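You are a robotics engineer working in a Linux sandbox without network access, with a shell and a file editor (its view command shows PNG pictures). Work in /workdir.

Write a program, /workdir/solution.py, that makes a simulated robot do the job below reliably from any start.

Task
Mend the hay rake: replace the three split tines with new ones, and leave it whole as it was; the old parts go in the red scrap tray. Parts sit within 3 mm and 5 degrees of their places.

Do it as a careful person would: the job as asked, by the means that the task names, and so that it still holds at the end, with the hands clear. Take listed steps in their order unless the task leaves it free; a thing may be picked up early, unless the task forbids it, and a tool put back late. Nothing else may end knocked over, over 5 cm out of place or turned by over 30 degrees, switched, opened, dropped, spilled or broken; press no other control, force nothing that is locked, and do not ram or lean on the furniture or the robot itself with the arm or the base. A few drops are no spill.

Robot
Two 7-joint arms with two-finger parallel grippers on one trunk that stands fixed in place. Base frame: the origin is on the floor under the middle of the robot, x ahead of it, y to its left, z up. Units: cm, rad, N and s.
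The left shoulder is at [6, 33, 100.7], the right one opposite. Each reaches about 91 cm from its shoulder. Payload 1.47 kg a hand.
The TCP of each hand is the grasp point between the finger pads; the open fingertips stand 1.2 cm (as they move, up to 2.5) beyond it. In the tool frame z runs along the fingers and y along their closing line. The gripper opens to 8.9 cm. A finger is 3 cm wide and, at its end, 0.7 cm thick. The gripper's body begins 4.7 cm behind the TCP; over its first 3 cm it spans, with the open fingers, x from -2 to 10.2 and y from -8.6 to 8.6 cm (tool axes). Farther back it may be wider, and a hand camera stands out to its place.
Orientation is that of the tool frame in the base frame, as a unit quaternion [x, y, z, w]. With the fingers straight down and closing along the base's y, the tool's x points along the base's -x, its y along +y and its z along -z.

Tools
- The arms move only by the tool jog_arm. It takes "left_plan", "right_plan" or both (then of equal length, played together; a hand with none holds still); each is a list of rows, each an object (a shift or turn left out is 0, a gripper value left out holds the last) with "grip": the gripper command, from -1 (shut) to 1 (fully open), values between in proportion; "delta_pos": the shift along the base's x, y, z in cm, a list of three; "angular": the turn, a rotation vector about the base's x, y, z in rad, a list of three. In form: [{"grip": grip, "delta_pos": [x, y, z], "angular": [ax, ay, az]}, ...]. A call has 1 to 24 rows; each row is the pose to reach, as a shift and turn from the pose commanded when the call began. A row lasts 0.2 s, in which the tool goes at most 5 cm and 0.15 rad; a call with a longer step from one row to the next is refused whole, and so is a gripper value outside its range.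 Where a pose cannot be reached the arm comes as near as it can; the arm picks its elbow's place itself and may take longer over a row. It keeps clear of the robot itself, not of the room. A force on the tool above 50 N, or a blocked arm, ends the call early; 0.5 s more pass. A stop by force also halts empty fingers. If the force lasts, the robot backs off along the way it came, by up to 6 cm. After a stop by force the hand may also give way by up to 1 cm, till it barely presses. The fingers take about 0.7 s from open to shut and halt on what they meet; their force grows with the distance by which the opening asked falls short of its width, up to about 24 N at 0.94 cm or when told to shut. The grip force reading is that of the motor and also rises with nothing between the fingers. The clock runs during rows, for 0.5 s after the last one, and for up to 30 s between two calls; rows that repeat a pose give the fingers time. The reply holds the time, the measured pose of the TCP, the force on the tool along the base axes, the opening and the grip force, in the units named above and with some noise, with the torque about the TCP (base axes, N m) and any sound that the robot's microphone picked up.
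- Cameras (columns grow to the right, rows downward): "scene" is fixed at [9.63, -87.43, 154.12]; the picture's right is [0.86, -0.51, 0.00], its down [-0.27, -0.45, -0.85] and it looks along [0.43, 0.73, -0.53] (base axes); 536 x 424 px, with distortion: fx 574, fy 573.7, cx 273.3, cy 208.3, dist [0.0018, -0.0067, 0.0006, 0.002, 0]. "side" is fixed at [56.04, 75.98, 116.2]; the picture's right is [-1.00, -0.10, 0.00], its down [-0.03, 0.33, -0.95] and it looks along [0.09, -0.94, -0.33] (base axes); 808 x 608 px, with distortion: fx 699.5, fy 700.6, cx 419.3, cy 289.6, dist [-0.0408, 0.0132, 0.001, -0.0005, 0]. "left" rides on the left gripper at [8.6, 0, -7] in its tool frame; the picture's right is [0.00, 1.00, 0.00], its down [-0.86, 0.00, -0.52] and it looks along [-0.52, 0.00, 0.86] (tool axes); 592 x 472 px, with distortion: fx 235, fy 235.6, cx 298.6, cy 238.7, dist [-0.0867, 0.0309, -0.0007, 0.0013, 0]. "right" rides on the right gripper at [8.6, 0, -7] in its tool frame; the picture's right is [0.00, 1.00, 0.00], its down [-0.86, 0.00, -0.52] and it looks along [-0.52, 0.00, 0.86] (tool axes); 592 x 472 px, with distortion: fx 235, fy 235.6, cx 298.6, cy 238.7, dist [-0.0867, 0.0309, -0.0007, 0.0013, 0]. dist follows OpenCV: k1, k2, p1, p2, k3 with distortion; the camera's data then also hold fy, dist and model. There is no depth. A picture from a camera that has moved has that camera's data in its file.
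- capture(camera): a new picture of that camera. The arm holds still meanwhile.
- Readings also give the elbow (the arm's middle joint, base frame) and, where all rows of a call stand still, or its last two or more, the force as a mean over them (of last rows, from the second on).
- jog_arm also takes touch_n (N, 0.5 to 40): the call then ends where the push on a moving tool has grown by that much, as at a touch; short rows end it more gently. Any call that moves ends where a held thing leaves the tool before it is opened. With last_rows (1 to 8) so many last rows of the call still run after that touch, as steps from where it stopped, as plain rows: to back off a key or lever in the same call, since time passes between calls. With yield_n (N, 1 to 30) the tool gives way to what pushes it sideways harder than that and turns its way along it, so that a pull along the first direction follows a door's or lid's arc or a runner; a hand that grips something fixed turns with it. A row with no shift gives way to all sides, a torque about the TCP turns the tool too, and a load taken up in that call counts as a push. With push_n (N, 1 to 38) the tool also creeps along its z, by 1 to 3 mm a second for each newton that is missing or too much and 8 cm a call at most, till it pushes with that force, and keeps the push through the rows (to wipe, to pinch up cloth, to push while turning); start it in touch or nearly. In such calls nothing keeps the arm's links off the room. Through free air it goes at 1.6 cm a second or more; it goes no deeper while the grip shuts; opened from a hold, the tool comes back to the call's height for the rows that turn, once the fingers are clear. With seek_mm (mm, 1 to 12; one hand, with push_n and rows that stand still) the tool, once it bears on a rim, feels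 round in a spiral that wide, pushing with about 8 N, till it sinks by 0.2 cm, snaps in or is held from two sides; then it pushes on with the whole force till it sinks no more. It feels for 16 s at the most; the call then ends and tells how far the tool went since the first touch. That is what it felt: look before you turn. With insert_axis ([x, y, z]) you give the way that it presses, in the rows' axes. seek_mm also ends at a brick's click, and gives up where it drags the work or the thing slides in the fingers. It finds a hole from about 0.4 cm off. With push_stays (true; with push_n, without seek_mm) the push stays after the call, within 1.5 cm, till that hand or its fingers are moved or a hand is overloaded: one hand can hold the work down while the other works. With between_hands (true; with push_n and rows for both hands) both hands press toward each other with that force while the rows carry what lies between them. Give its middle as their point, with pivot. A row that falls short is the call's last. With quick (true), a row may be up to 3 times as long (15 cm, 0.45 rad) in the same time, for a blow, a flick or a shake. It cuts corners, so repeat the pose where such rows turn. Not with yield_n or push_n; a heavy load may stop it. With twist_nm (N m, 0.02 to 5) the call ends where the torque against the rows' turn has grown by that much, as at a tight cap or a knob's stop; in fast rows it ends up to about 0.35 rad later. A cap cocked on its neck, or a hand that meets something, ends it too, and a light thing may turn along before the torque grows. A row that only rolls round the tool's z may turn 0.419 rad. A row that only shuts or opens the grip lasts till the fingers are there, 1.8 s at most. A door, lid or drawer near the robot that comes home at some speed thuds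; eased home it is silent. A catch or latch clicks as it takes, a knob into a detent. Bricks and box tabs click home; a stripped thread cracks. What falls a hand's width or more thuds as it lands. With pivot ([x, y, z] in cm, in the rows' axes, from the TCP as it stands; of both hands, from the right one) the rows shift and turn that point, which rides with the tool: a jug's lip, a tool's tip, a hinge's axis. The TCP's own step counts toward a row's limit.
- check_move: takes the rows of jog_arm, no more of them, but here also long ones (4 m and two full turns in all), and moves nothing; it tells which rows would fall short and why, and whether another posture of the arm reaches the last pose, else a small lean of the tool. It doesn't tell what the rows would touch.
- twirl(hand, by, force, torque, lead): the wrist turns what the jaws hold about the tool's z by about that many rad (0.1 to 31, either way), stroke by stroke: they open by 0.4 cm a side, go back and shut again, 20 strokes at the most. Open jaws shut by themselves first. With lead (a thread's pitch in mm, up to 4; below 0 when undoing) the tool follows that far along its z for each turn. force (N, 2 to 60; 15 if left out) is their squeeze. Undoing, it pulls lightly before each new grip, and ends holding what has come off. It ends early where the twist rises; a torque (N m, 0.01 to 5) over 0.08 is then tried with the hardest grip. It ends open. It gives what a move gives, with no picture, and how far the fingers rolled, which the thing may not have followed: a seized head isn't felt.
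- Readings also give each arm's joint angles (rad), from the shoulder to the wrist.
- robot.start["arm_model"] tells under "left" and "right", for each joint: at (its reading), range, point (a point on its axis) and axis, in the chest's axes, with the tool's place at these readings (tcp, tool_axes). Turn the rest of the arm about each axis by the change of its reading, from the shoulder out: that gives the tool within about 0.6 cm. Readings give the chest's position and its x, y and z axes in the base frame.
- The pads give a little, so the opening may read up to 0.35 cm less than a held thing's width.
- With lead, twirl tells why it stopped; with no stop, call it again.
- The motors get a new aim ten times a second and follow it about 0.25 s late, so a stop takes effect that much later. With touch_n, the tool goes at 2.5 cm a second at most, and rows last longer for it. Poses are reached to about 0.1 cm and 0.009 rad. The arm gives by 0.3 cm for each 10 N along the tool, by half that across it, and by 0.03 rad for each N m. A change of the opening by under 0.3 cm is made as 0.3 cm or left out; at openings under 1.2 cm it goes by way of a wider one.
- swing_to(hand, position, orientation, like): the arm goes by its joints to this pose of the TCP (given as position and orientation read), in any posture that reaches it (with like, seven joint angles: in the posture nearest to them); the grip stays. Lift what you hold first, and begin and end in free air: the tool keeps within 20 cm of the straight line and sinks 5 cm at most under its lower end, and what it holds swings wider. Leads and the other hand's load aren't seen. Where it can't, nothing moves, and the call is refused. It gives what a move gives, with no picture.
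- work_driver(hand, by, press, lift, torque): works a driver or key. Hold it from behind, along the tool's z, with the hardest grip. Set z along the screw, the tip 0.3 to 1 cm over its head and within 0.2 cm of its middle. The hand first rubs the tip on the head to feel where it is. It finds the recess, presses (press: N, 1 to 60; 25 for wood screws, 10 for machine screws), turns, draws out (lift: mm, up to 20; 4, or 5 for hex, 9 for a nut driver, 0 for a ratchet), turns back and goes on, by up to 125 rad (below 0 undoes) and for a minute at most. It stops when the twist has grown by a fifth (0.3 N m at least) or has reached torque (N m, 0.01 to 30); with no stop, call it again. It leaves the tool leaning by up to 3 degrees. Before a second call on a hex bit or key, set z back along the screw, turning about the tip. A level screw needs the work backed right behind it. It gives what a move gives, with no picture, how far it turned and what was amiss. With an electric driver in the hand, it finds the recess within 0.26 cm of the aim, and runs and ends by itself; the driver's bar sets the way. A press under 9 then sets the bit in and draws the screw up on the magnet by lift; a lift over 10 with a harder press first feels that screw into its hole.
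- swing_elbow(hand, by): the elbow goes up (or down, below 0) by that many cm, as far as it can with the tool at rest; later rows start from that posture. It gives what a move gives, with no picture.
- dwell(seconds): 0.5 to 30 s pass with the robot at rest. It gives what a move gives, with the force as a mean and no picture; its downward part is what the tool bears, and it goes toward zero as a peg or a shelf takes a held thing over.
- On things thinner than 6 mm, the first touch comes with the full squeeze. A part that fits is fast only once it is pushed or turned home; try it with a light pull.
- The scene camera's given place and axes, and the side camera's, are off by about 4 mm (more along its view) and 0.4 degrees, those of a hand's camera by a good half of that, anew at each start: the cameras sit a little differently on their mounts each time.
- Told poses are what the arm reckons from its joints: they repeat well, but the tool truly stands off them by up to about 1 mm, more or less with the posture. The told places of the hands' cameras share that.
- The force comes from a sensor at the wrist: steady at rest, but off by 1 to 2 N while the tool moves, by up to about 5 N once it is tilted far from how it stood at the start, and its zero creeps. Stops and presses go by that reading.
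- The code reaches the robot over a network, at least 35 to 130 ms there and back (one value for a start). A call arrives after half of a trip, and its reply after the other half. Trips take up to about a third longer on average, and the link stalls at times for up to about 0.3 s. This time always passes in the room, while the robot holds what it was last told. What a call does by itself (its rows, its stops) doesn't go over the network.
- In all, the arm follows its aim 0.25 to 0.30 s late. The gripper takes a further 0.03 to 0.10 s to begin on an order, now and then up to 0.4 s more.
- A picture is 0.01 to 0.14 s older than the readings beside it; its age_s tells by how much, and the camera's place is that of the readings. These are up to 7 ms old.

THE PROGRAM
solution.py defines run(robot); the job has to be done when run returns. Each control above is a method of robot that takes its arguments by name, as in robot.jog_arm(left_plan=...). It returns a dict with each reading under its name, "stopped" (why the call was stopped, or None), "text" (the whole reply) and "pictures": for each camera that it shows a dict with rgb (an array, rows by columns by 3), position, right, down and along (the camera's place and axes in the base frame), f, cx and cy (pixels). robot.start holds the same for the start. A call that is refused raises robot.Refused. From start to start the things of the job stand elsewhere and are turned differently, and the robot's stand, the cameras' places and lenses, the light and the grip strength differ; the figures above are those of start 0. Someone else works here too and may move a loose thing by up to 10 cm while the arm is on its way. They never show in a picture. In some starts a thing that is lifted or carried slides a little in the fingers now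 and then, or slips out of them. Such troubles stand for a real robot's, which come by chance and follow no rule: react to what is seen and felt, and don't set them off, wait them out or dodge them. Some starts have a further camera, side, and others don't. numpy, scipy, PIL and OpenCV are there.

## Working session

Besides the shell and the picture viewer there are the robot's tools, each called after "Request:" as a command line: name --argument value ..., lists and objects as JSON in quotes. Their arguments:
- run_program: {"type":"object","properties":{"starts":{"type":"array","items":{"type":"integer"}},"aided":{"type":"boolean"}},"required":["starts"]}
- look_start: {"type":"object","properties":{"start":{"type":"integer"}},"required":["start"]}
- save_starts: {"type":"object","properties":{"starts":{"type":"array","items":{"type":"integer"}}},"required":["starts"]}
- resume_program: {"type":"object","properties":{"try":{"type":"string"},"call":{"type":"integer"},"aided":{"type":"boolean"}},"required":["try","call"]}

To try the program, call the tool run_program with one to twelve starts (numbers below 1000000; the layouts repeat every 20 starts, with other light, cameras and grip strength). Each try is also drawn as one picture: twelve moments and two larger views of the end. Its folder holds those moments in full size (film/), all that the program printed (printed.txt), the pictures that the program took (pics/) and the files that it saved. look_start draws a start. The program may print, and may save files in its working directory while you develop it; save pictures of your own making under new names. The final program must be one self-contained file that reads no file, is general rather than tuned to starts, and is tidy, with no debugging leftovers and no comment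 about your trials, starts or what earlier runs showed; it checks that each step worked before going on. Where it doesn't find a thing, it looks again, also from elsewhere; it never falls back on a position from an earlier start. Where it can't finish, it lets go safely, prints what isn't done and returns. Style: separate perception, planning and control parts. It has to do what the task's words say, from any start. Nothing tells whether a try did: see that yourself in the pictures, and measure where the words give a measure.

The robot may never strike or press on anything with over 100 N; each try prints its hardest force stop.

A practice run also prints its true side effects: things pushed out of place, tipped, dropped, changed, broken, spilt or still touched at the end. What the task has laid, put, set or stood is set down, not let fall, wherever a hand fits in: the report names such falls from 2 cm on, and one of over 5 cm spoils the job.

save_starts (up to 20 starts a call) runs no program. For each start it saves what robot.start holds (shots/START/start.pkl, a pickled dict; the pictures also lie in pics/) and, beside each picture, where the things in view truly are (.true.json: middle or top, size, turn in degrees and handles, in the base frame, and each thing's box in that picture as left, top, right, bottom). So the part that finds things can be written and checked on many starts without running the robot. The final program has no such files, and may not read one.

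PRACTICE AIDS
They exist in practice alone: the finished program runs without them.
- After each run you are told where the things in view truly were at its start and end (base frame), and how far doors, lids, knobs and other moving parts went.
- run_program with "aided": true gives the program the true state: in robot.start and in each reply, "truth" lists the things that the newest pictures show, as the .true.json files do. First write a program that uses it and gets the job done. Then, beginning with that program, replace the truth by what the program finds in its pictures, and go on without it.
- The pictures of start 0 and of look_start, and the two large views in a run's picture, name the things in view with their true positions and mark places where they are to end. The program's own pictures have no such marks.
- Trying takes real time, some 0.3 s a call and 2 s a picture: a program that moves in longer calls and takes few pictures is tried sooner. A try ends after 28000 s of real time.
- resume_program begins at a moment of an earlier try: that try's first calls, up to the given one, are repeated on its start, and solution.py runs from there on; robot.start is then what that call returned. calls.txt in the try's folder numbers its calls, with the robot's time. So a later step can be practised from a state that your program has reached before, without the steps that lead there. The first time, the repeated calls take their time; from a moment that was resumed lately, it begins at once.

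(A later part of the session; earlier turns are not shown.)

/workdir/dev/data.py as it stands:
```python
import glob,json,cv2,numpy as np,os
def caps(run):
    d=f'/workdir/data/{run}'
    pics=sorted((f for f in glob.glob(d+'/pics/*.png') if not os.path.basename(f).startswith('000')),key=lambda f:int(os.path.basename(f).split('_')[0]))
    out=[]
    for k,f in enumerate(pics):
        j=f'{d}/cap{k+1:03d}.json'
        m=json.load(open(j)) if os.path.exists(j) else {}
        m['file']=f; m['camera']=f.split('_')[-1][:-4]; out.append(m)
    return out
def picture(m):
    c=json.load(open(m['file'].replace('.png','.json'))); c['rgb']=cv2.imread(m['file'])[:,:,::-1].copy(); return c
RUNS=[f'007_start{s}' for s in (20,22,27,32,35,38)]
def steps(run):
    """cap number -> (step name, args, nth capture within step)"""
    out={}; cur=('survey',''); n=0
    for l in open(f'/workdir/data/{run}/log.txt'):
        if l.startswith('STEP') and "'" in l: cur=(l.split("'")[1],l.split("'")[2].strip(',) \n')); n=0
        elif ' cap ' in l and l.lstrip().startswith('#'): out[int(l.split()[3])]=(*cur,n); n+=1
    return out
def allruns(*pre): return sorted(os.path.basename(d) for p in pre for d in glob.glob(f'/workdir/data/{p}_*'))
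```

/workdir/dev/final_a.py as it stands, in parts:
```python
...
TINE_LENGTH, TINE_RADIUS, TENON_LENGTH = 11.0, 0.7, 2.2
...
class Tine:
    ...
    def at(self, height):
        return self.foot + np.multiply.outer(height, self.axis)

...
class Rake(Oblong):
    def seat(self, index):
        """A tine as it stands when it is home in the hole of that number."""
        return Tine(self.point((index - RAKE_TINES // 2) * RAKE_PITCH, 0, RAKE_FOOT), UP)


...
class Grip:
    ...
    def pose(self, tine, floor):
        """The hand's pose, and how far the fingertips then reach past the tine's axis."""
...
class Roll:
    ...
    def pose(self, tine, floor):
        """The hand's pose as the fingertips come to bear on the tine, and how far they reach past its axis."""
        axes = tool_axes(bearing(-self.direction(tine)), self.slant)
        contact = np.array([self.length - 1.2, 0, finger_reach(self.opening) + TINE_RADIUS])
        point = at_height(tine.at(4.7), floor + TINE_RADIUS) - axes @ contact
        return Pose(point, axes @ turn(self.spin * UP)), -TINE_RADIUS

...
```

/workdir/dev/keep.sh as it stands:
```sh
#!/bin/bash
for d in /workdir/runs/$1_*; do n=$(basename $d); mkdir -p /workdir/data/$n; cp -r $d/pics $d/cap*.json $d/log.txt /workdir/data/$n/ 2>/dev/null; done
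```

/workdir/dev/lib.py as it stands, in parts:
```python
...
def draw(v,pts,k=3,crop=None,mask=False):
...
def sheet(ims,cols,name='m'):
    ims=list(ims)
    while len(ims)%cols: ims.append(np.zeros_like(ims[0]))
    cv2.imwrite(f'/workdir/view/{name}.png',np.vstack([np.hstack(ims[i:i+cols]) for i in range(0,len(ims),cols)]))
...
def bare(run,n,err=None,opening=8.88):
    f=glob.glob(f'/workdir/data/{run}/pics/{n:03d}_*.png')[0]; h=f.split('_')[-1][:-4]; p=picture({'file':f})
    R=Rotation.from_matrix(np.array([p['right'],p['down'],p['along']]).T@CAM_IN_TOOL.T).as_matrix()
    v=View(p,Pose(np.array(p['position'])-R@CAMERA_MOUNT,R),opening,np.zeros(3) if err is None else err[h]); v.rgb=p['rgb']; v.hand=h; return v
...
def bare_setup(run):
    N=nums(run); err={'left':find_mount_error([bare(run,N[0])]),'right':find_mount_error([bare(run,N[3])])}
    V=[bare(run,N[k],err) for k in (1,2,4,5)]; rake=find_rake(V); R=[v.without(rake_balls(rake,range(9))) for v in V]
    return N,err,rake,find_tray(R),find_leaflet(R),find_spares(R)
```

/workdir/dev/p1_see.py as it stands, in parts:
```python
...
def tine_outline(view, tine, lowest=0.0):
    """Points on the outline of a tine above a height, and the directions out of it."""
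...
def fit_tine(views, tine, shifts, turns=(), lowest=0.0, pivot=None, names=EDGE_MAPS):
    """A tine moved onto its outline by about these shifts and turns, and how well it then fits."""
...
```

Request:
run_program --starts '[152,153,154,155,156,157,158,159,160,161,162,163]'

```text
start 152: the program ran to its end; ended at 366 s after 248 calls; force stops 0; side effects: none; picture: runs/018_start152/film.png
truly, at the start (base frame, cm): ash tine middle [50.0, 25.3, 82.5], turned -93.0 degrees; ash tine middle [59.9, 34.8, 80.3], turned -106.0 degrees; ash tine middle [49.5, 14.1, 82.5], turned -93.0 degrees; ash tine middle [49.3, 8.5, 82.5], turned -93.0 degrees; ash tine middle [49.0, 3.0, 82.5], turned -93.0 degrees; ash tine middle [58.6, 29.9, 80.3], turned -106.0 degrees; ash tine middle [57.2, 25.1, 80.3], turned -106.0 degrees; ash tine middle [48.3, -13.8, 82.5], turned -93.0 degrees; ash tine middle [48.0, -19.4, 82.5], turned -93.0 degrees; split tine middle [49.8, 19.7, 82.5], turned -93.0 degrees; split tine middle [48.8, -2.6, 82.5], turned -93.0 degrees; split tine middle [48.5, -8.2, 82.5], turned -93.0 degrees; red scrap tray top [59.2, -27.5, 74.4], turned -93.0 degrees; tine block middle [58.6, 29.9, 75.5], turned -106.0 degrees; red scrap tray middle [59.2, -27.5, 75.5], turned -93.0 degrees
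truly, at the end (base frame, cm): ash tine middle [50.0, 25.3, 82.5], turned -93.0 degrees; ash tine middle [49.8, 19.7, 82.5], turned -114.0 degrees; ash tine middle [49.5, 14.1, 82.5], turned -93.0 degrees; ash tine middle [49.3, 8.5, 82.5], turned -93.0 degrees; ash tine middle [49.0, 3.0, 82.5], turned -93.0 degrees; ash tine middle [48.8, -2.6, 82.5], turned -123.0 degrees; ash tine middle [48.5, -8.2, 82.5], turned -131.0 degrees; ash tine middle [48.3, -13.8, 82.5], turned -93.0 degrees; ash tine middle [48.0, -19.4, 82.5], turned -93.0 degrees; split tine middle [59.6, -30.0, 75.1], turned 176.0 degrees; split tine middle [62.5, -25.1, 75.1], turned 178.0 degrees; split tine middle [57.0, -24.9, 75.1], turned 178.0 degrees; red scrap tray top [59.2, -27.5, 74.4], turned -93.0 degrees; tine block middle [58.6, 29.9, 75.5], turned -106.0 degrees; red scrap tray middle [59.2, -27.5, 75.5], turned -93.0 degrees
The rake is mended.

start 153: the program ran to its end; ended at 381 s after 250 calls; force stops 0; side effects: none; picture: runs/018_start153/film.png
truly, at the start (base frame, cm): ash tine middle [51.0, 36.7, 82.5], turned -89.0 degrees; ash tine middle [58.8, 45.1, 80.3], turned -52.0 degrees; ash tine middle [51.2, 25.5, 82.5], turned -89.0 degrees; ash tine middle [51.3, 19.9, 82.5], turned -89.0 degrees; ash tine middle [51.4, 14.3, 82.5], turned -89.0 degrees; ash tine middle [61.9, 41.2, 80.3], turned -52.0 degrees; ash tine middle [65.0, 37.3, 80.3], turned -52.0 degrees; ash tine middle [51.7, -2.5, 82.5], turned -89.0 degrees; ash tine middle [51.8, -8.1, 82.5], turned -89.0 degrees; split tine middle [51.1, 31.1, 82.5], turned -89.0 degrees; split tine middle [51.5, 8.7, 82.5], turned -89.0 degrees; split tine middle [51.6, 3.1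, 82.5], turned -89.0 degrees; red scrap tray top [63.5, -15.5, 74.4], turned -89.0 degrees; red scrap tray middle [63.5, -15.5, 75.5], turned -89.0 degrees; hay rake leaflet middle [85.4, 13.6, 87.3], turned -95.0 degrees
truly, at the end (base frame, cm): ash tine middle [51.0, 36.7, 82.5], turned -89.0 degrees; ash tine middle [51.1, 31.1, 82.5], turned -97.0 degrees; ash tine middle [51.2, 25.5, 82.5], turned -89.0 degrees; ash tine middle [51.3, 19.9, 82.5], turned -89.0 degrees; ash tine middle [51.4, 14.3, 82.5], turned -89.0 degrees; ash tine middle [51.5, 8.7, 82.5], turned -89.0 degrees; ash tine middle [51.6, 3.1, 82.5], turned -61.0 degrees; ash tine middle [51.7, -2.5, 82.5], turned -89.0 degrees; ash tine middle [51.8, -8.1, 82.5], turned -89.0 degrees; split tine middle [62.7, -18.1, 75.1], turned -179.0 degrees; split tine middle [60.1, -13.0, 75.1], turned -178.0 degrees; split tine middle [65.8, -13.0, 75.1], turned -178.0 degrees; red scrap tray top [63.5, -15.5, 74.4], turned -89.0 degrees; tine block middle [62.0, 41.2, 75.5], turned -52.0 degrees
The rake is mended.

start 154: the program ran to its end; ended at 413 s after 290 calls; force stops 0; side effects: none; picture: runs/018_start154/film.png
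truly, at the start (base frame, cm): ash tine middle [42.2, 29.2, 82.5], turned -85.0 degrees; ash tine middle [52.7, 28.3, 80.3], turned -72.0 degrees; ash tine middle [43.2, 18.0, 82.5], turned -85.0 degrees; ash tine middle [43.8, 12.5, 82.5], turned -85.0 degrees; ash tine middle [44.3, 6.9, 82.5], turned -85.0 degrees; ash tine middle [54.3, 23.5, 80.3], turned -72.0 degrees; ash tine middle [55.9, 18.8, 80.3], turned -72.0 degrees; ash tine middle [45.9, -9.8, 82.5], turned -85.0 degrees; ash tine middle [46.4, -15.4, 82.5], turned -85.0 degrees; split tine middle [42.7, 23.6, 82.5], turned -85.0 degrees; split tine middle [44.8, 1.3, 82.5], turned -85.0 degrees; split tine middle [45.3, -4.3, 82.5], turned -85.0 degrees; red scrap tray top [58.6, -21.9, 74.4], turned -85.0 degrees; tine block middle [54.3, 23.5, 75.5], turned -72.0 degrees; red scrap tray middle [58.6, -21.9, 75.5], turned -85.0 degrees; hay rake leaflet middle [78.2, 10.2, 87.3], turned -75.0 degrees
truly, at the end (base frame, cm): ash tine middle [42.2, 29.2, 82.5], turned -85.0 degrees; ash tine middle [42.7, 23.6, 82.5], turned -90.0 degrees; ash tine middle [43.2, 18.0, 82.5], turned -85.0 degrees; ash tine middle [43.8, 12.5, 82.5], turned -85.0 degrees; ash tine middle [44.3, 6.9, 82.5], turned -85.0 degrees; ash tine middle [44.8, 1.3, 82.5], turned -91.0 degrees; ash tine middle [45.3, -4.3, 82.5], turned -50.0 degrees; ash tine middle [45.9, -9.8, 82.5], turned -85.0 degrees; ash tine middle [46.4, -15.4, 82.5], turned -85.0 degrees; split tine middle [59.5, -24.3, 75.1], turned -174.0 degrees; split tine middle [61.5, -19.2, 75.1], turned -173.0 degrees; split tine middle [55.9, -19.6, 75.1], turned -175.0 degrees; red scrap tray top [58.5, -21.9, 74.4], turned -85.0 degrees; tine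 block middle [54.3, 23.5, 75.5], turned -72.0 degrees; red scrap tray middle [58.5, -21.9, 75.5], turned -85.0 degrees
press: the new tine does not stand in its hole
press: the new tine does not stand in its hole
The rake is mended.

start 155: the program ran to its end; ended at 382 s after 262 calls; force stops 0; side effects: none; picture: runs/018_start155/film.png
truly, at the start (base frame, cm): ash tine middle [42.7, 39.3, 82.5], turned -87.0 degrees; ash tine middle [53.5, 55.0, 80.3], turned -104.0 degrees; ash tine middle [43.3, 28.1, 82.5], turned -87.0 degrees; ash tine middle [43.7, 22.6, 82.5], turned -87.0 degrees; ash tine middle [44.0, 17.0, 82.5], turned -87.0 degrees; ash tine middle [52.3, 50.1, 80.3], turned -104.0 degrees; ash tine middle [51.1, 45.3, 80.3], turned -104.0 degrees; ash tine middle [44.9, 0.2, 82.5], turned -87.0 degrees; ash tine middle [45.3, -5.4, 82.5], turned -87.0 degrees; split tine middle [43.0, 33.7, 82.5], turned -87.0 degrees; split tine middle [44.3, 11.4, 82.5], turned -87.0 degrees; split tine middle [44.6, 5.8, 82.5], turned -87.0 degrees; red scrap tray top [57.2, -12.3, 74.4], turned -87.0 degrees; red scrap tray middle [57.2, -12.3, 75.5], turned -87.0 degrees; tine block middle [52.3, 50.1, 75.5], turned -104.0 degrees
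truly, at the end (base frame, cm): ash tine middle [42.7, 39.3, 82.5], turned -87.0 degrees; ash tine middle [44.6, 5.8, 82.5], turned -121.0 degrees; ash tine middle [43.3, 28.1, 82.5], turned -87.0 degrees; ash tine middle [43.7, 22.6, 82.5], turned -87.0 degrees; ash tine middle [44.0, 17.0, 82.5], turned -87.0 degrees; ash tine middle [44.3, 11.4, 82.5], turned -124.0 degrees; ash tine middle [43.0, 33.7, 82.5], turned -129.0 degrees; ash tine middle [44.9, 0.2, 82.5], turned -87.0 degrees; ash tine middle [45.3, -5.4, 82.5], turned -87.0 degrees; split tine middle [57.7, -14.7, 75.1], turned -177.0 degrees; split tine middle [54.4, -9.7, 75.1], turned -177.0 degrees; split tine middle [60.1, -9.5, 75.1], turned -176.0 degrees; red scrap tray top [57.2, -12.3, 74.4], turned -87.0 degrees; tine block middle [52.3, 50.1, 75.5], turned -104.0 degrees
The rake is mended.

start 156: the program ran to its end; ended at 379 s after 252 calls; force stops 0; side effects: none; picture: runs/018_start156/film.png
truly, at the start (base frame, cm): ash tine middle [45.6, 25.7, 82.5], turned -89.0 degrees; ash tine middle [59.2, 32.7, 80.3], turned -75.0 degrees; ash tine middle [45.8, 14.5, 82.5], turned -89.0 degrees; ash tine middle [45.9, 8.9, 82.5], turned -89.0 degrees; ash tine middle [46.0, 3.3, 82.5], turned -89.0 degrees; ash tine middle [60.5, 27.9, 80.3], turned -75.0 degrees; ash tine middle [61.8, 23.0, 80.3], turned -75.0 degrees; ash tine middle [46.4, -13.5, 82.5], turned -89.0 degrees; ash tine middle [46.5, -19.1, 82.5], turned -89.0 degrees; split tine middle [45.7, 20.1, 82.5], turned -89.0 degrees; split tine middle [46.2, -2.3, 82.5], turned -89.0 degrees; split tine middle [46.3, -7.9, 82.5], turned -89.0 degrees; red scrap tray top [58.1, -26.4,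 74.4], turned -89.0 degrees; tine block middle [60.5, 27.9, 75.5], turned -75.0 degrees; red scrap tray middle [58.1, -26.4, 75.5], turned -89.0 degrees
truly, at the end (base frame, cm): ash tine middle [45.6, 25.7, 82.5], turned -89.0 degrees; ash tine middle [45.7, 20.1, 82.5], turned -92.0 degrees; ash tine middle [45.8, 14.5, 82.5], turned -89.0 degrees; ash tine middle [45.9, 8.9, 82.5], turned -89.0 degrees; ash tine middle [46.0, 3.3, 82.5], turned -89.0 degrees; ash tine middle [46.2, -2.3, 82.5], turned -135.0 degrees; ash tine middle [46.3, -7.9, 82.5], turned -59.0 degrees; ash tine middle [46.4, -13.5, 82.5], turned -89.0 degrees; ash tine middle [46.5, -19.1, 82.5], turned -89.0 degrees; split tine middle [58.3, -28.9, 75.1], turned -179.0 degrees; split tine middle [60.9, -23.8, 75.1], turned -179.0 degrees; split tine middle [55.4, -24.1, 75.1], turned -179.0 degrees; red scrap tray top [58.4, -26.4, 74.4], turned -89.0 degrees; red scrap tray middle [58.4, -26.4, 75.5], turned -89.0 degrees; tine block middle [60.5, 27.9, 75.5], turned -75.0 degrees
The rake is mended.

start 157: the program ran to its end; ended at 384 s after 249 calls; force stops 0; side effects: none; picture: runs/018_start157/film.png
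truly, at the start (base frame, cm): ash tine middle [50.8, 31.4, 82.5], turned -87.0 degrees; ash tine middle [56.7, 44.8, 80.3], turned -65.0 degrees; ash tine middle [51.3, 20.2, 82.5], turned -87.0 degrees; ash tine middle [51.6, 14.6, 82.5], turned -87.0 degrees; ash tine middle [51.8, 9.0, 82.5], turned -87.0 degrees; ash tine middle [58.8, 40.3, 80.3], turned -65.0 degrees; ash tine middle [60.9, 35.7, 80.3], turned -65.0 degrees; ash tine middle [52.6, -7.8, 82.5], turned -87.0 degrees; ash tine middle [52.8, -13.4, 82.5], turned -87.0 degrees; split tine middle [51.0, 25.8, 82.5], turned -87.0 degrees; split tine middle [52.1, 3.4, 82.5], turned -87.0 degrees; split tine middle [52.3, -2.2, 82.5], turned -87.0 degrees; red scrap tray top [64.6, -20.5, 74.4], turned -87.0 degrees; tine block middle [58.8, 40.3, 75.5], turned -65.0 degrees; red scrap tray middle [64.6, -20.5, 75.5], turned -87.0 degrees; hay rake leaflet middle [82.7, 19.4, 87.3], turned -97.0 degrees
truly, at the end (base frame, cm): ash tine middle [50.8, 31.4, 82.5], turned -87.0 degrees; ash tine middle [51.0, 25.8, 82.5], turned -89.0 degrees; ash tine middle [51.3, 20.2, 82.5], turned -87.0 degrees; ash tine middle [51.6, 14.6, 82.5], turned -87.0 degrees; ash tine middle [51.8, 9.0, 82.5], turned -87.0 degrees; ash tine middle [52.1, 3.4, 82.5], turned -96.0 degrees; ash tine middle [52.3, -2.2, 82.5], turned -76.0 degrees; ash tine middle [52.6, -7.8, 82.5], turned -87.0 degrees; ash tine middle [52.8, -13.4, 82.5], turned -87.0 degrees; split tine middle [63.4, -23.0, 75.1], turned -176.0 degrees; split tine middle [61.2, -18.1, 75.1], turned -177.0 degrees; split tine middle [67.6, -17.8, 75.1], turned -179.0 degrees; red scrap tray top [64.6, -20.5, 74.4], turned -87.0 degrees; tine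 block middle [58.8, 40.3, 75.5], turned -65.0 degrees
The rake is mended.

start 158: the program ran to its end; ended at 372 s after 245 calls; force stops 0; side effects: none; picture: runs/018_start158/film.png
truly, at the start (base frame, cm): ash tine middle [50.4, 25.9, 82.5], turned -96.0 degrees; ash tine middle [49.7, 44.0, 80.3], turned -71.0 degrees; ash tine middle [49.2, 14.7, 82.5], turned -96.0 degrees; ash tine middle [48.6, 9.2, 82.5], turned -96.0 degrees; ash tine middle [48.0, 3.6, 82.5], turned -96.0 degrees; ash tine middle [51.3, 39.3, 80.3], turned -71.0 degrees; ash tine middle [53.0, 34.6, 80.3], turned -71.0 degrees; ash tine middle [46.1, -13.1, 82.5], turned -96.0 degrees; ash tine middle [45.5, -18.7, 82.5], turned -96.0 degrees; split tine middle [49.8, 20.3, 82.5], turned -96.0 degrees; split tine middle [47.4, -2.0, 82.5], turned -96.0 degrees; split tine middle [46.7, -7.5, 82.5], turned -96.0 degrees; red scrap tray top [56.1, -27.5, 74.4], turned -96.0 degrees; tine block middle [51.3, 39.3, 75.5], turned -71.0 degrees; red scrap tray middle [56.1, -27.5, 75.5], turned -96.0 degrees
truly, at the end (base frame, cm): ash tine middle [50.4, 25.9, 82.5], turned -96.0 degrees; ash tine middle [49.8, 20.3, 82.5], turned -101.0 degrees; ash tine middle [49.2, 14.7, 82.5], turned -96.0 degrees; ash tine middle [48.6, 9.2, 82.5], turned -96.0 degrees; ash tine middle [48.0, 3.6, 82.5], turned -96.0 degrees; ash tine middle [47.4, -2.0, 82.5], turned -107.0 degrees; ash tine middle [46.7, -7.5, 82.5], turned -77.0 degrees; ash tine middle [46.1, -13.1, 82.5], turned -96.0 degrees; ash tine middle [45.5, -18.7, 82.5], turned -96.0 degrees; split tine middle [55.0, -29.9, 75.1], turned 174.0 degrees; split tine middle [58.6, -25.3, 75.1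], turned 173.0 degrees; split tine middle [53.1, -24.7, 75.1], turned 174.0 degrees; red scrap tray top [56.1, -27.5, 74.4], turned -96.0 degrees; tine block middle [51.3, 39.3, 75.5], turned -71.0 degrees; red scrap tray middle [56.1, -27.5, 75.5], turned -96.0 degrees
The rake is mended.

start 159: the program ran to its end; ended at 391 s after 266 calls; force stops 0; side effects: none; picture: runs/018_start159/film.png
truly, at the start (base frame, cm): ash tine middle [62.9, 21.0, 82.5], turned -94.0 degrees; ash tine middle [74.8, 35.0, 80.3], turned -112.0 degrees; ash tine middle [62.2, 9.8, 82.5], turned -94.0 degrees; ash tine middle [61.8, 4.3, 82.5], turned -94.0 degrees; ash tine middle [61.4, -1.3, 82.5], turned -94.0 degrees; ash tine middle [72.9, 30.4, 80.3], turned -112.0 degrees; ash tine middle [71.0, 25.8, 80.3], turned -112.0 degrees; ash tine middle [60.4, -18.1, 82.5], turned -94.0 degrees; ash tine middle [60.0, -23.7, 82.5], turned -94.0 degrees; split tine middle [62.5, 15.4, 82.5], turned -94.0 degrees; split tine middle [61.1, -6.9, 82.5], turned -94.0 degrees; split tine middle [60.7, -12.5, 82.5], turned -94.0 degrees; red scrap tray top [75.0, -6.9, 74.4], turned 93.0 degrees; red scrap tray middle [75.0, -6.9, 75.5], turned 93.0 degrees
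truly, at the end (base frame, cm): ash tine middle [62.9, 21.0, 82.5], turned -94.0 degrees; ash tine middle [60.7, -12.5, 82.5], turned -163.0 degrees; ash tine middle [62.2, 9.8, 82.5], turned -94.0 degrees; ash tine middle [61.8, 4.3, 82.5], turned -94.0 degrees; ash tine middle [61.4, -1.3, 82.5], turned -94.0 degrees; ash tine middle [61.1, -6.9, 82.5], turned -117.0 degrees; ash tine middle [62.5, 15.4, 82.5], turned -128.0 degrees; ash tine middle [60.4, -18.1, 82.5], turned -94.0 degrees; ash tine middle [60.0, -23.7, 82.5], turned -94.0 degrees; split tine middle [75.0, -9.6, 75.1], turned 173.0 degrees; split tine middle [78.3, -6.9, 75.1], turned 175.0 degrees; split tine middle [72.8, -4.7, 75.1], turned 171.0 degrees; red scrap tray top [75.0, -6.9, 74.4], turned 93.0 degrees
take_spare: there is less room round the new tine than it seemed
The rake is mended.

start 160: the program ran to its end; ended at 408 s after 253 calls; force stops 0; side effects: none; picture: runs/018_start160/film.png
truly, at the start (base frame, cm): ash tine middle [62.9, 19.7, 82.5], turned -94.0 degrees; ash tine middle [79.2, 21.6, 80.3], turned -78.0 degrees; ash tine middle [62.1, 8.5, 82.5], turned -94.0 degrees; ash tine middle [61.7, 2.9, 82.5], turned -94.0 degrees; ash tine middle [61.3, -2.6, 82.5], turned -94.0 degrees; ash tine middle [80.2, 16.7, 80.3], turned -78.0 degrees; ash tine middle [81.3, 11.8, 80.3], turned -78.0 degrees; ash tine middle [60.0, -19.4, 82.5], turned -94.0 degrees; ash tine middle [59.6, -25.0, 82.5], turned -94.0 degrees; split tine middle [62.5, 14.1, 82.5], turned -94.0 degrees; split tine middle [60.8, -8.2, 82.5], turned -94.0 degrees; split tine middle [60.4, -13.8, 82.5], turned -94.0 degrees; red scrap tray top [74.4, -15.7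, 74.4], turned 98.0 degrees
truly, at the end (base frame, cm): ash tine middle [62.9, 19.7, 82.5], turned -94.0 degrees; ash tine middle [60.4, -13.8, 82.5], turned -110.0 degrees; ash tine middle [62.1, 8.5, 82.5], turned -94.0 degrees; ash tine middle [61.7, 2.9, 82.5], turned -94.0 degrees; ash tine middle [61.3, -2.6, 82.5], turned -94.0 degrees; ash tine middle [60.8, -8.2, 82.5], turned -103.0 degrees; ash tine middle [62.5, 14.1, 82.5], turned -101.0 degrees; ash tine middle [60.0, -19.4, 82.5], turned -94.0 degrees; ash tine middle [59.6, -25.0, 82.5], turned -94.0 degrees; split tine middle [75.4, -12.9, 75.1], turned 176.0 degrees; split tine middle [71.9, -13.4, 75.1], turned -162.0 degrees; split tine middle [78.1, -12.8, 75.1], turned 179.0 degrees; red scrap tray top [74.4, -15.6, 74.4], turned 98.0 degrees
The rake is mended.

start 161: the program ran to its end; ended at 366 s after 252 calls; force stops 0; side effects: none; picture: runs/018_start161/film.png
truly, at the start (base frame, cm): ash tine middle [53.7, 31.3, 82.5], turned -96.0 degrees; ash tine middle [67.5, 43.1, 80.3], turned -74.0 degrees; ash tine middle [52.6, 20.2, 82.5], turned -96.0 degrees; ash tine middle [52.0, 14.6, 82.5], turned -96.0 degrees; ash tine middle [51.5, 9.0, 82.5], turned -96.0 degrees; ash tine middle [68.9, 38.3, 80.3], turned -74.0 degrees; ash tine middle [70.3, 33.5, 80.3], turned -74.0 degrees; ash tine middle [49.8, -7.7, 82.5], turned -96.0 degrees; ash tine middle [49.2, -13.2, 82.5], turned -96.0 degrees; split tine middle [53.2, 25.8, 82.5], turned -96.0 degrees; split tine middle [50.9, 3.5, 82.5], turned -96.0 degrees; split tine middle [50.4, -2.1, 82.5], turned -96.0 degrees; red scrap tray top [59.9, -22.0, 74.4], turned -96.0 degrees; red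 scrap tray middle [59.9, -22.0, 75.5], turned -96.0 degrees
truly, at the end (base frame, cm): ash tine middle [53.7, 31.3, 82.5], turned -96.0 degrees; ash tine middle [53.2, 25.8, 82.5], turned -103.0 degrees; ash tine middle [52.6, 20.2, 82.5], turned -96.0 degrees; ash tine middle [52.0, 14.6, 82.5], turned -96.0 degrees; ash tine middle [51.5, 9.0, 82.5], turned -96.0 degrees; ash tine middle [50.4, -2.1, 82.5], turned -73.0 degrees; ash tine middle [50.9, 3.5, 82.5], turned -108.0 degrees; ash tine middle [49.8, -7.7, 82.5], turned -96.0 degrees; ash tine middle [49.2, -13.2, 82.5], turned -96.0 degrees; split tine middle [59.3, -24.5, 75.1], turned 174.0 degrees; split tine middle [57.4, -19.1, 75.1], turned 174.0 degrees; split tine middle [63.0, -19.7, 75.1], turned 173.0 degrees; red scrap tray top [59.9, -22.0, 74.4], turned -96.0 degrees
The rake is mended.

start 162: the program ran to its end; ended at 374 s after 250 calls; force stops 0; side effects: none; picture: runs/018_start162/film.png
truly, at the start (base frame, cm): ash tine middle [48.0, 31.7, 82.5], turned -85.0 degrees; ash tine middle [61.9, 46.4, 80.3], turned -77.0 degrees; ash tine middle [49.0, 20.5, 82.5], turned -85.0 degrees; ash tine middle [49.5, 15.0, 82.5], turned -85.0 degrees; ash tine middle [50.0, 9.4, 82.5], turned -85.0 degrees; ash tine middle [63.1, 41.5, 80.3], turned -77.0 degrees; ash tine middle [64.2, 36.7, 80.3], turned -77.0 degrees; ash tine middle [51.5, -7.4, 82.5], turned -85.0 degrees; ash tine middle [52.0, -12.9, 82.5], turned -85.0 degrees; split tine middle [48.5, 26.1, 82.5], turned -85.0 degrees; split tine middle [50.5, 3.8, 82.5], turned -85.0 degrees; split tine middle [51.0, -1.8, 82.5], turned -85.0 degrees; red scrap tray top [64.1, -19.5, 74.4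], turned -85.0 degrees; red scrap tray middle [64.1, -19.5, 75.5], turned -85.0 degrees
truly, at the end (base frame, cm): ash tine middle [48.0, 31.7, 82.5], turned -85.0 degrees; ash tine middle [48.5, 26.1, 82.5], turned -99.0 degrees; ash tine middle [49.0, 20.5, 82.5], turned -85.0 degrees; ash tine middle [49.5, 15.0, 82.5], turned -85.0 degrees; ash tine middle [50.0, 9.4, 82.5], turned -85.0 degrees; ash tine middle [50.5, 3.8, 82.5], turned -88.0 degrees; ash tine middle [51.0, -1.8, 82.5], turned -77.0 degrees; ash tine middle [51.5, -7.4, 82.5], turned -85.0 degrees; ash tine middle [52.0, -12.9, 82.5], turned -85.0 degrees; split tine middle [64.2, -22.0, 75.1], turned -176.0 degrees; split tine middle [60.9, -17.4, 75.1], turned -176.0 degrees; split tine middle [66.9, -16.8, 75.1], turned -175.0 degrees; red scrap tray top [64.1, -19.5, 74.4], turned -85.0 degrees; tine block middle [63.1, 41.5, 75.5], turned -77.0 degrees
The rake is mended.

start 163: the program ran to its end; ended at 348 s after 240 calls; force stops 0; side effects: none; picture: runs/018_start163/film.png
truly, at the start (base frame, cm): ash tine middle [49.0, 37.7, 82.5], turned -89.0 degrees; ash tine middle [67.3, 44.8, 80.3], turned -99.0 degrees; ash tine middle [49.1, 26.5, 82.5], turned -89.0 degrees; ash tine middle [49.2, 20.9, 82.5], turned -89.0 degrees; ash tine middle [49.3, 15.3, 82.5], turned -89.0 degrees; ash tine middle [66.6, 39.8, 80.3], turned -99.0 degrees; ash tine middle [65.8, 34.9, 80.3], turned -99.0 degrees; ash tine middle [49.6, -1.5, 82.5], turned -89.0 degrees; ash tine middle [49.6, -7.1, 82.5], turned -89.0 degrees; split tine middle [49.1, 32.1, 82.5], turned -89.0 degrees; split tine middle [49.4, 9.7, 82.5], turned -89.0 degrees; split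 tine middle [49.5, 4.1, 82.5], turned -89.0 degrees; red scrap tray top [61.3, -14.5, 74.4], turned -89.0 degrees; red scrap tray middle [61.3, -14.5, 75.5], turned -89.0 degrees
truly, at the end (base frame, cm): ash tine middle [49.0, 37.7, 82.5], turned -89.0 degrees; ash tine middle [49.5, 4.1, 82.5], turned -114.0 degrees; ash tine middle [49.1, 26.5, 82.5], turned -89.0 degrees; ash tine middle [49.2, 20.9, 82.5], turned -89.0 degrees; ash tine middle [49.3, 15.3, 82.5], turned -89.0 degrees; ash tine middle [49.4, 9.7, 82.5], turned -103.0 degrees; ash tine middle [49.1, 32.1, 82.5], turned -101.0 degrees; ash tine middle [49.6, -1.5, 82.5], turned -89.0 degrees; ash tine middle [49.6, -7.1, 82.5], turned -89.0 degrees; split tine middle [60.5, -16.9, 75.1], turned 179.0 degrees; split tine middle [58.0, -11.9, 75.1], turned -178.0 degrees; split tine middle [63.6, -11.8, 75.1], turned -180.0 degrees; red scrap tray top [61.3, -14.5, 74.4], turned -89.0 degrees; tine block middle [66.6, 39.8, 75.5], turned -99.0 degrees
The rake is mended.
```

```bash
cd /workdir/dev && ./keep.sh 017; ./keep.sh 018; cp ../runs/018_start154/calls.txt ../data/018_start154/; cp ../runs/018_start159/calls.txt ../data/018_start159/; ls ../data/018_start154/pics/*.png | wc -l; awk '/capture/{n++; print n, $0}' ../runs/018_start154/calls.txt | cut -c1-80 | sed -n 25,90p; ls ../data/018_start154/pics/*.png | sed -n 1,12p
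```

```text
67
25 104 154.0 s capture
26 105 154.1 s capture
27 110 163.4 s capture
28 117 176.4 s capture
29 123 184.3 s capture
30 125 187.6 s capture
31 132 198.2 s capture
32 135 200.9 s capture
33 136 201.1 s capture
34 138 203.3 s capture
35 146 215.4 s capture
36 162 237.6 s capture
37 164 241.1 s capture
38 169 249.9 s capture
39 172 253.6 s capture
40 173 253.8 s capture
41 175 256.1 s capture
42 185 270.5 s capture
43 197 288.1 s capture
44 199 291.5 s capture
45 204 300.6 s capture
46 207 304.4 s capture
47 208 304.5 s capture
48 210 306.8 s capture
49 218 319.9 s capture
50 224 325.3 s capture
51 227 329.2 s capture
52 230 333.1 s capture
53 233 337.1 s capture
54 239 347.4 s capture
55 245 352.3 s capture
56 248 356.3 s capture
57 251 360.2 s capture
58 254 364.2 s capture
59 260 374.4 s capture
60 275 396.5 s capture
61 278 398.6 s capture
62 285 407.3 s capture
63 288 409.4 s capture
../data/018_start154/pics/000_left.png
../data/018_start154/pics/000_right.png
../data/018_start154/pics/000_scene.png
../data/018_start154/pics/000_side.png
../data/018_start154/pics/011_left.png
../data/018_start154/pics/012_left.png
../data/018_start154/pics/015_left.png
../data/018_start154/pics/024_right.png
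../data/018_start154/pics/025_right.png
../data/018_start154/pics/028_right.png
../data/018_start154/pics/033_right.png
../data/018_start154/pics/035_right.png
```

```bash
cd /workdir/dev && export OMP_NUM_THREADS=1 OPENBLAS_NUM_THREADS=1 && cat > t43.py <<'E'
from lib import *
run='018_start154'
N,err,rake,tray,leaf,sp=bare_setup(run); print(rake,err)
ims=[]
for n,idx in ((146,7),(185,3),(218,2),(239,2),(260,2)):
    v=bare(run,n,err,opening=2.8 if n!=260 and n!=239 else 8.88); seat=rake.seat(idx)
    tine,s=fit_tine([v],seat,np.diag([0.05,0.05,0.5]),0.01*np.eye(3)[:2],TENON_LENGTH)
    print(n,s,tine.foot-seat.foot,tine.axis,v.pose.point)
    ims.append(draw(v,[tine_outline(v,tine,TENON_LENGTH)[0]],k=4,crop=(seat.at(7),500,600),mask=True))
sheet(ims,3)
E
python t43.py
```

```text
Rake(middle=array([44.3 ,  6.87,  0.  ]), angle=np.float64(1.666130682138652)) {'left': array([-0.29, -0.22,  0.11]), 'right': array([ 0.4 , -0.09, -0.36])}Traceback (most recent call last):
  File "/workdir/dev/t43.py", line 6, in <module>
    v=bare(run,n,err,opening=2.8 if n!=260 and n!=239 else 8.88); seat=rake.seat(idx)
  File "/workdir/dev/lib.py", line 35, in bare
    f=glob.glob(f'/workdir/data/{run}/pics/{n:03d}_*.png')[0]; h=f.split('_')[-1][:-4]; p=picture({'file':f})
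      ~~~~~~~~~~~~~~~~~~~~~~~~~~~~~~~~~~~~~~~~~~~~~~~~~~~~^^^
IndexError: list index out of range
```

View /workdir/view/m.png

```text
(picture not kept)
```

```bash
cd /workdir/dev && export OMP_NUM_THREADS=1 OPENBLAS_NUM_THREADS=1 && cat > t43.py <<'E'
from lib import *
run='018_start154'
N,err,rake,tray,leaf,sp=bare_setup(run); print(rake,err)
ims=[]
for n,idx in ((35,7),(42,3),(49,2),(54,2),(59,2)):
    v=bare(run,N[n-1],err,opening=2.8 if n<50 else 8.88); seat=rake.seat(idx)
    tine,s=fit_tine([v],seat,np.diag([0.05,0.05,0.5]),0.01*np.eye(3)[:2],TENON_LENGTH)
    print(n,s,tine.foot-seat.foot,tine.axis,v.pose.point)
    ims.append(draw(v,[tine_outline(v,tine,TENON_LENGTH)[0]],k=4,crop=(seat.at(7),500,500),mask=True))
sheet(ims,3)
E
python t43.py
```

```text
Rake(middle=array([44.3 ,  6.87,  0.  ]), angle=np.float64(1.666130682138652)) {'left': array([-0.29, -0.22,  0.11]), 'right': array([ 0.4 , -0.09, -0.36])}
35 0.6352401705181345 [-0.01 -0.01  0.17] [0.   0.01 1.  ] [42.62 23.53 96.47]
42 0.6227690056283424 [0.01 0.01 0.06] [-0. -0.  1.] [44.79  1.32 96.49]
49 0.47687477106426623 [0.02 0.02 0.11] [-0.  0.  1.] [45.3  -4.27 96.57]
54 0.47897511175338264 [0.02 0.02 0.05] [-0. -0.  1.] [45.24 -4.29 96.48]
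59 0.5118009447734407 [0.02 0.02 0.05] [-0.  0.  1.] [45.2  -4.21 96.48]
```

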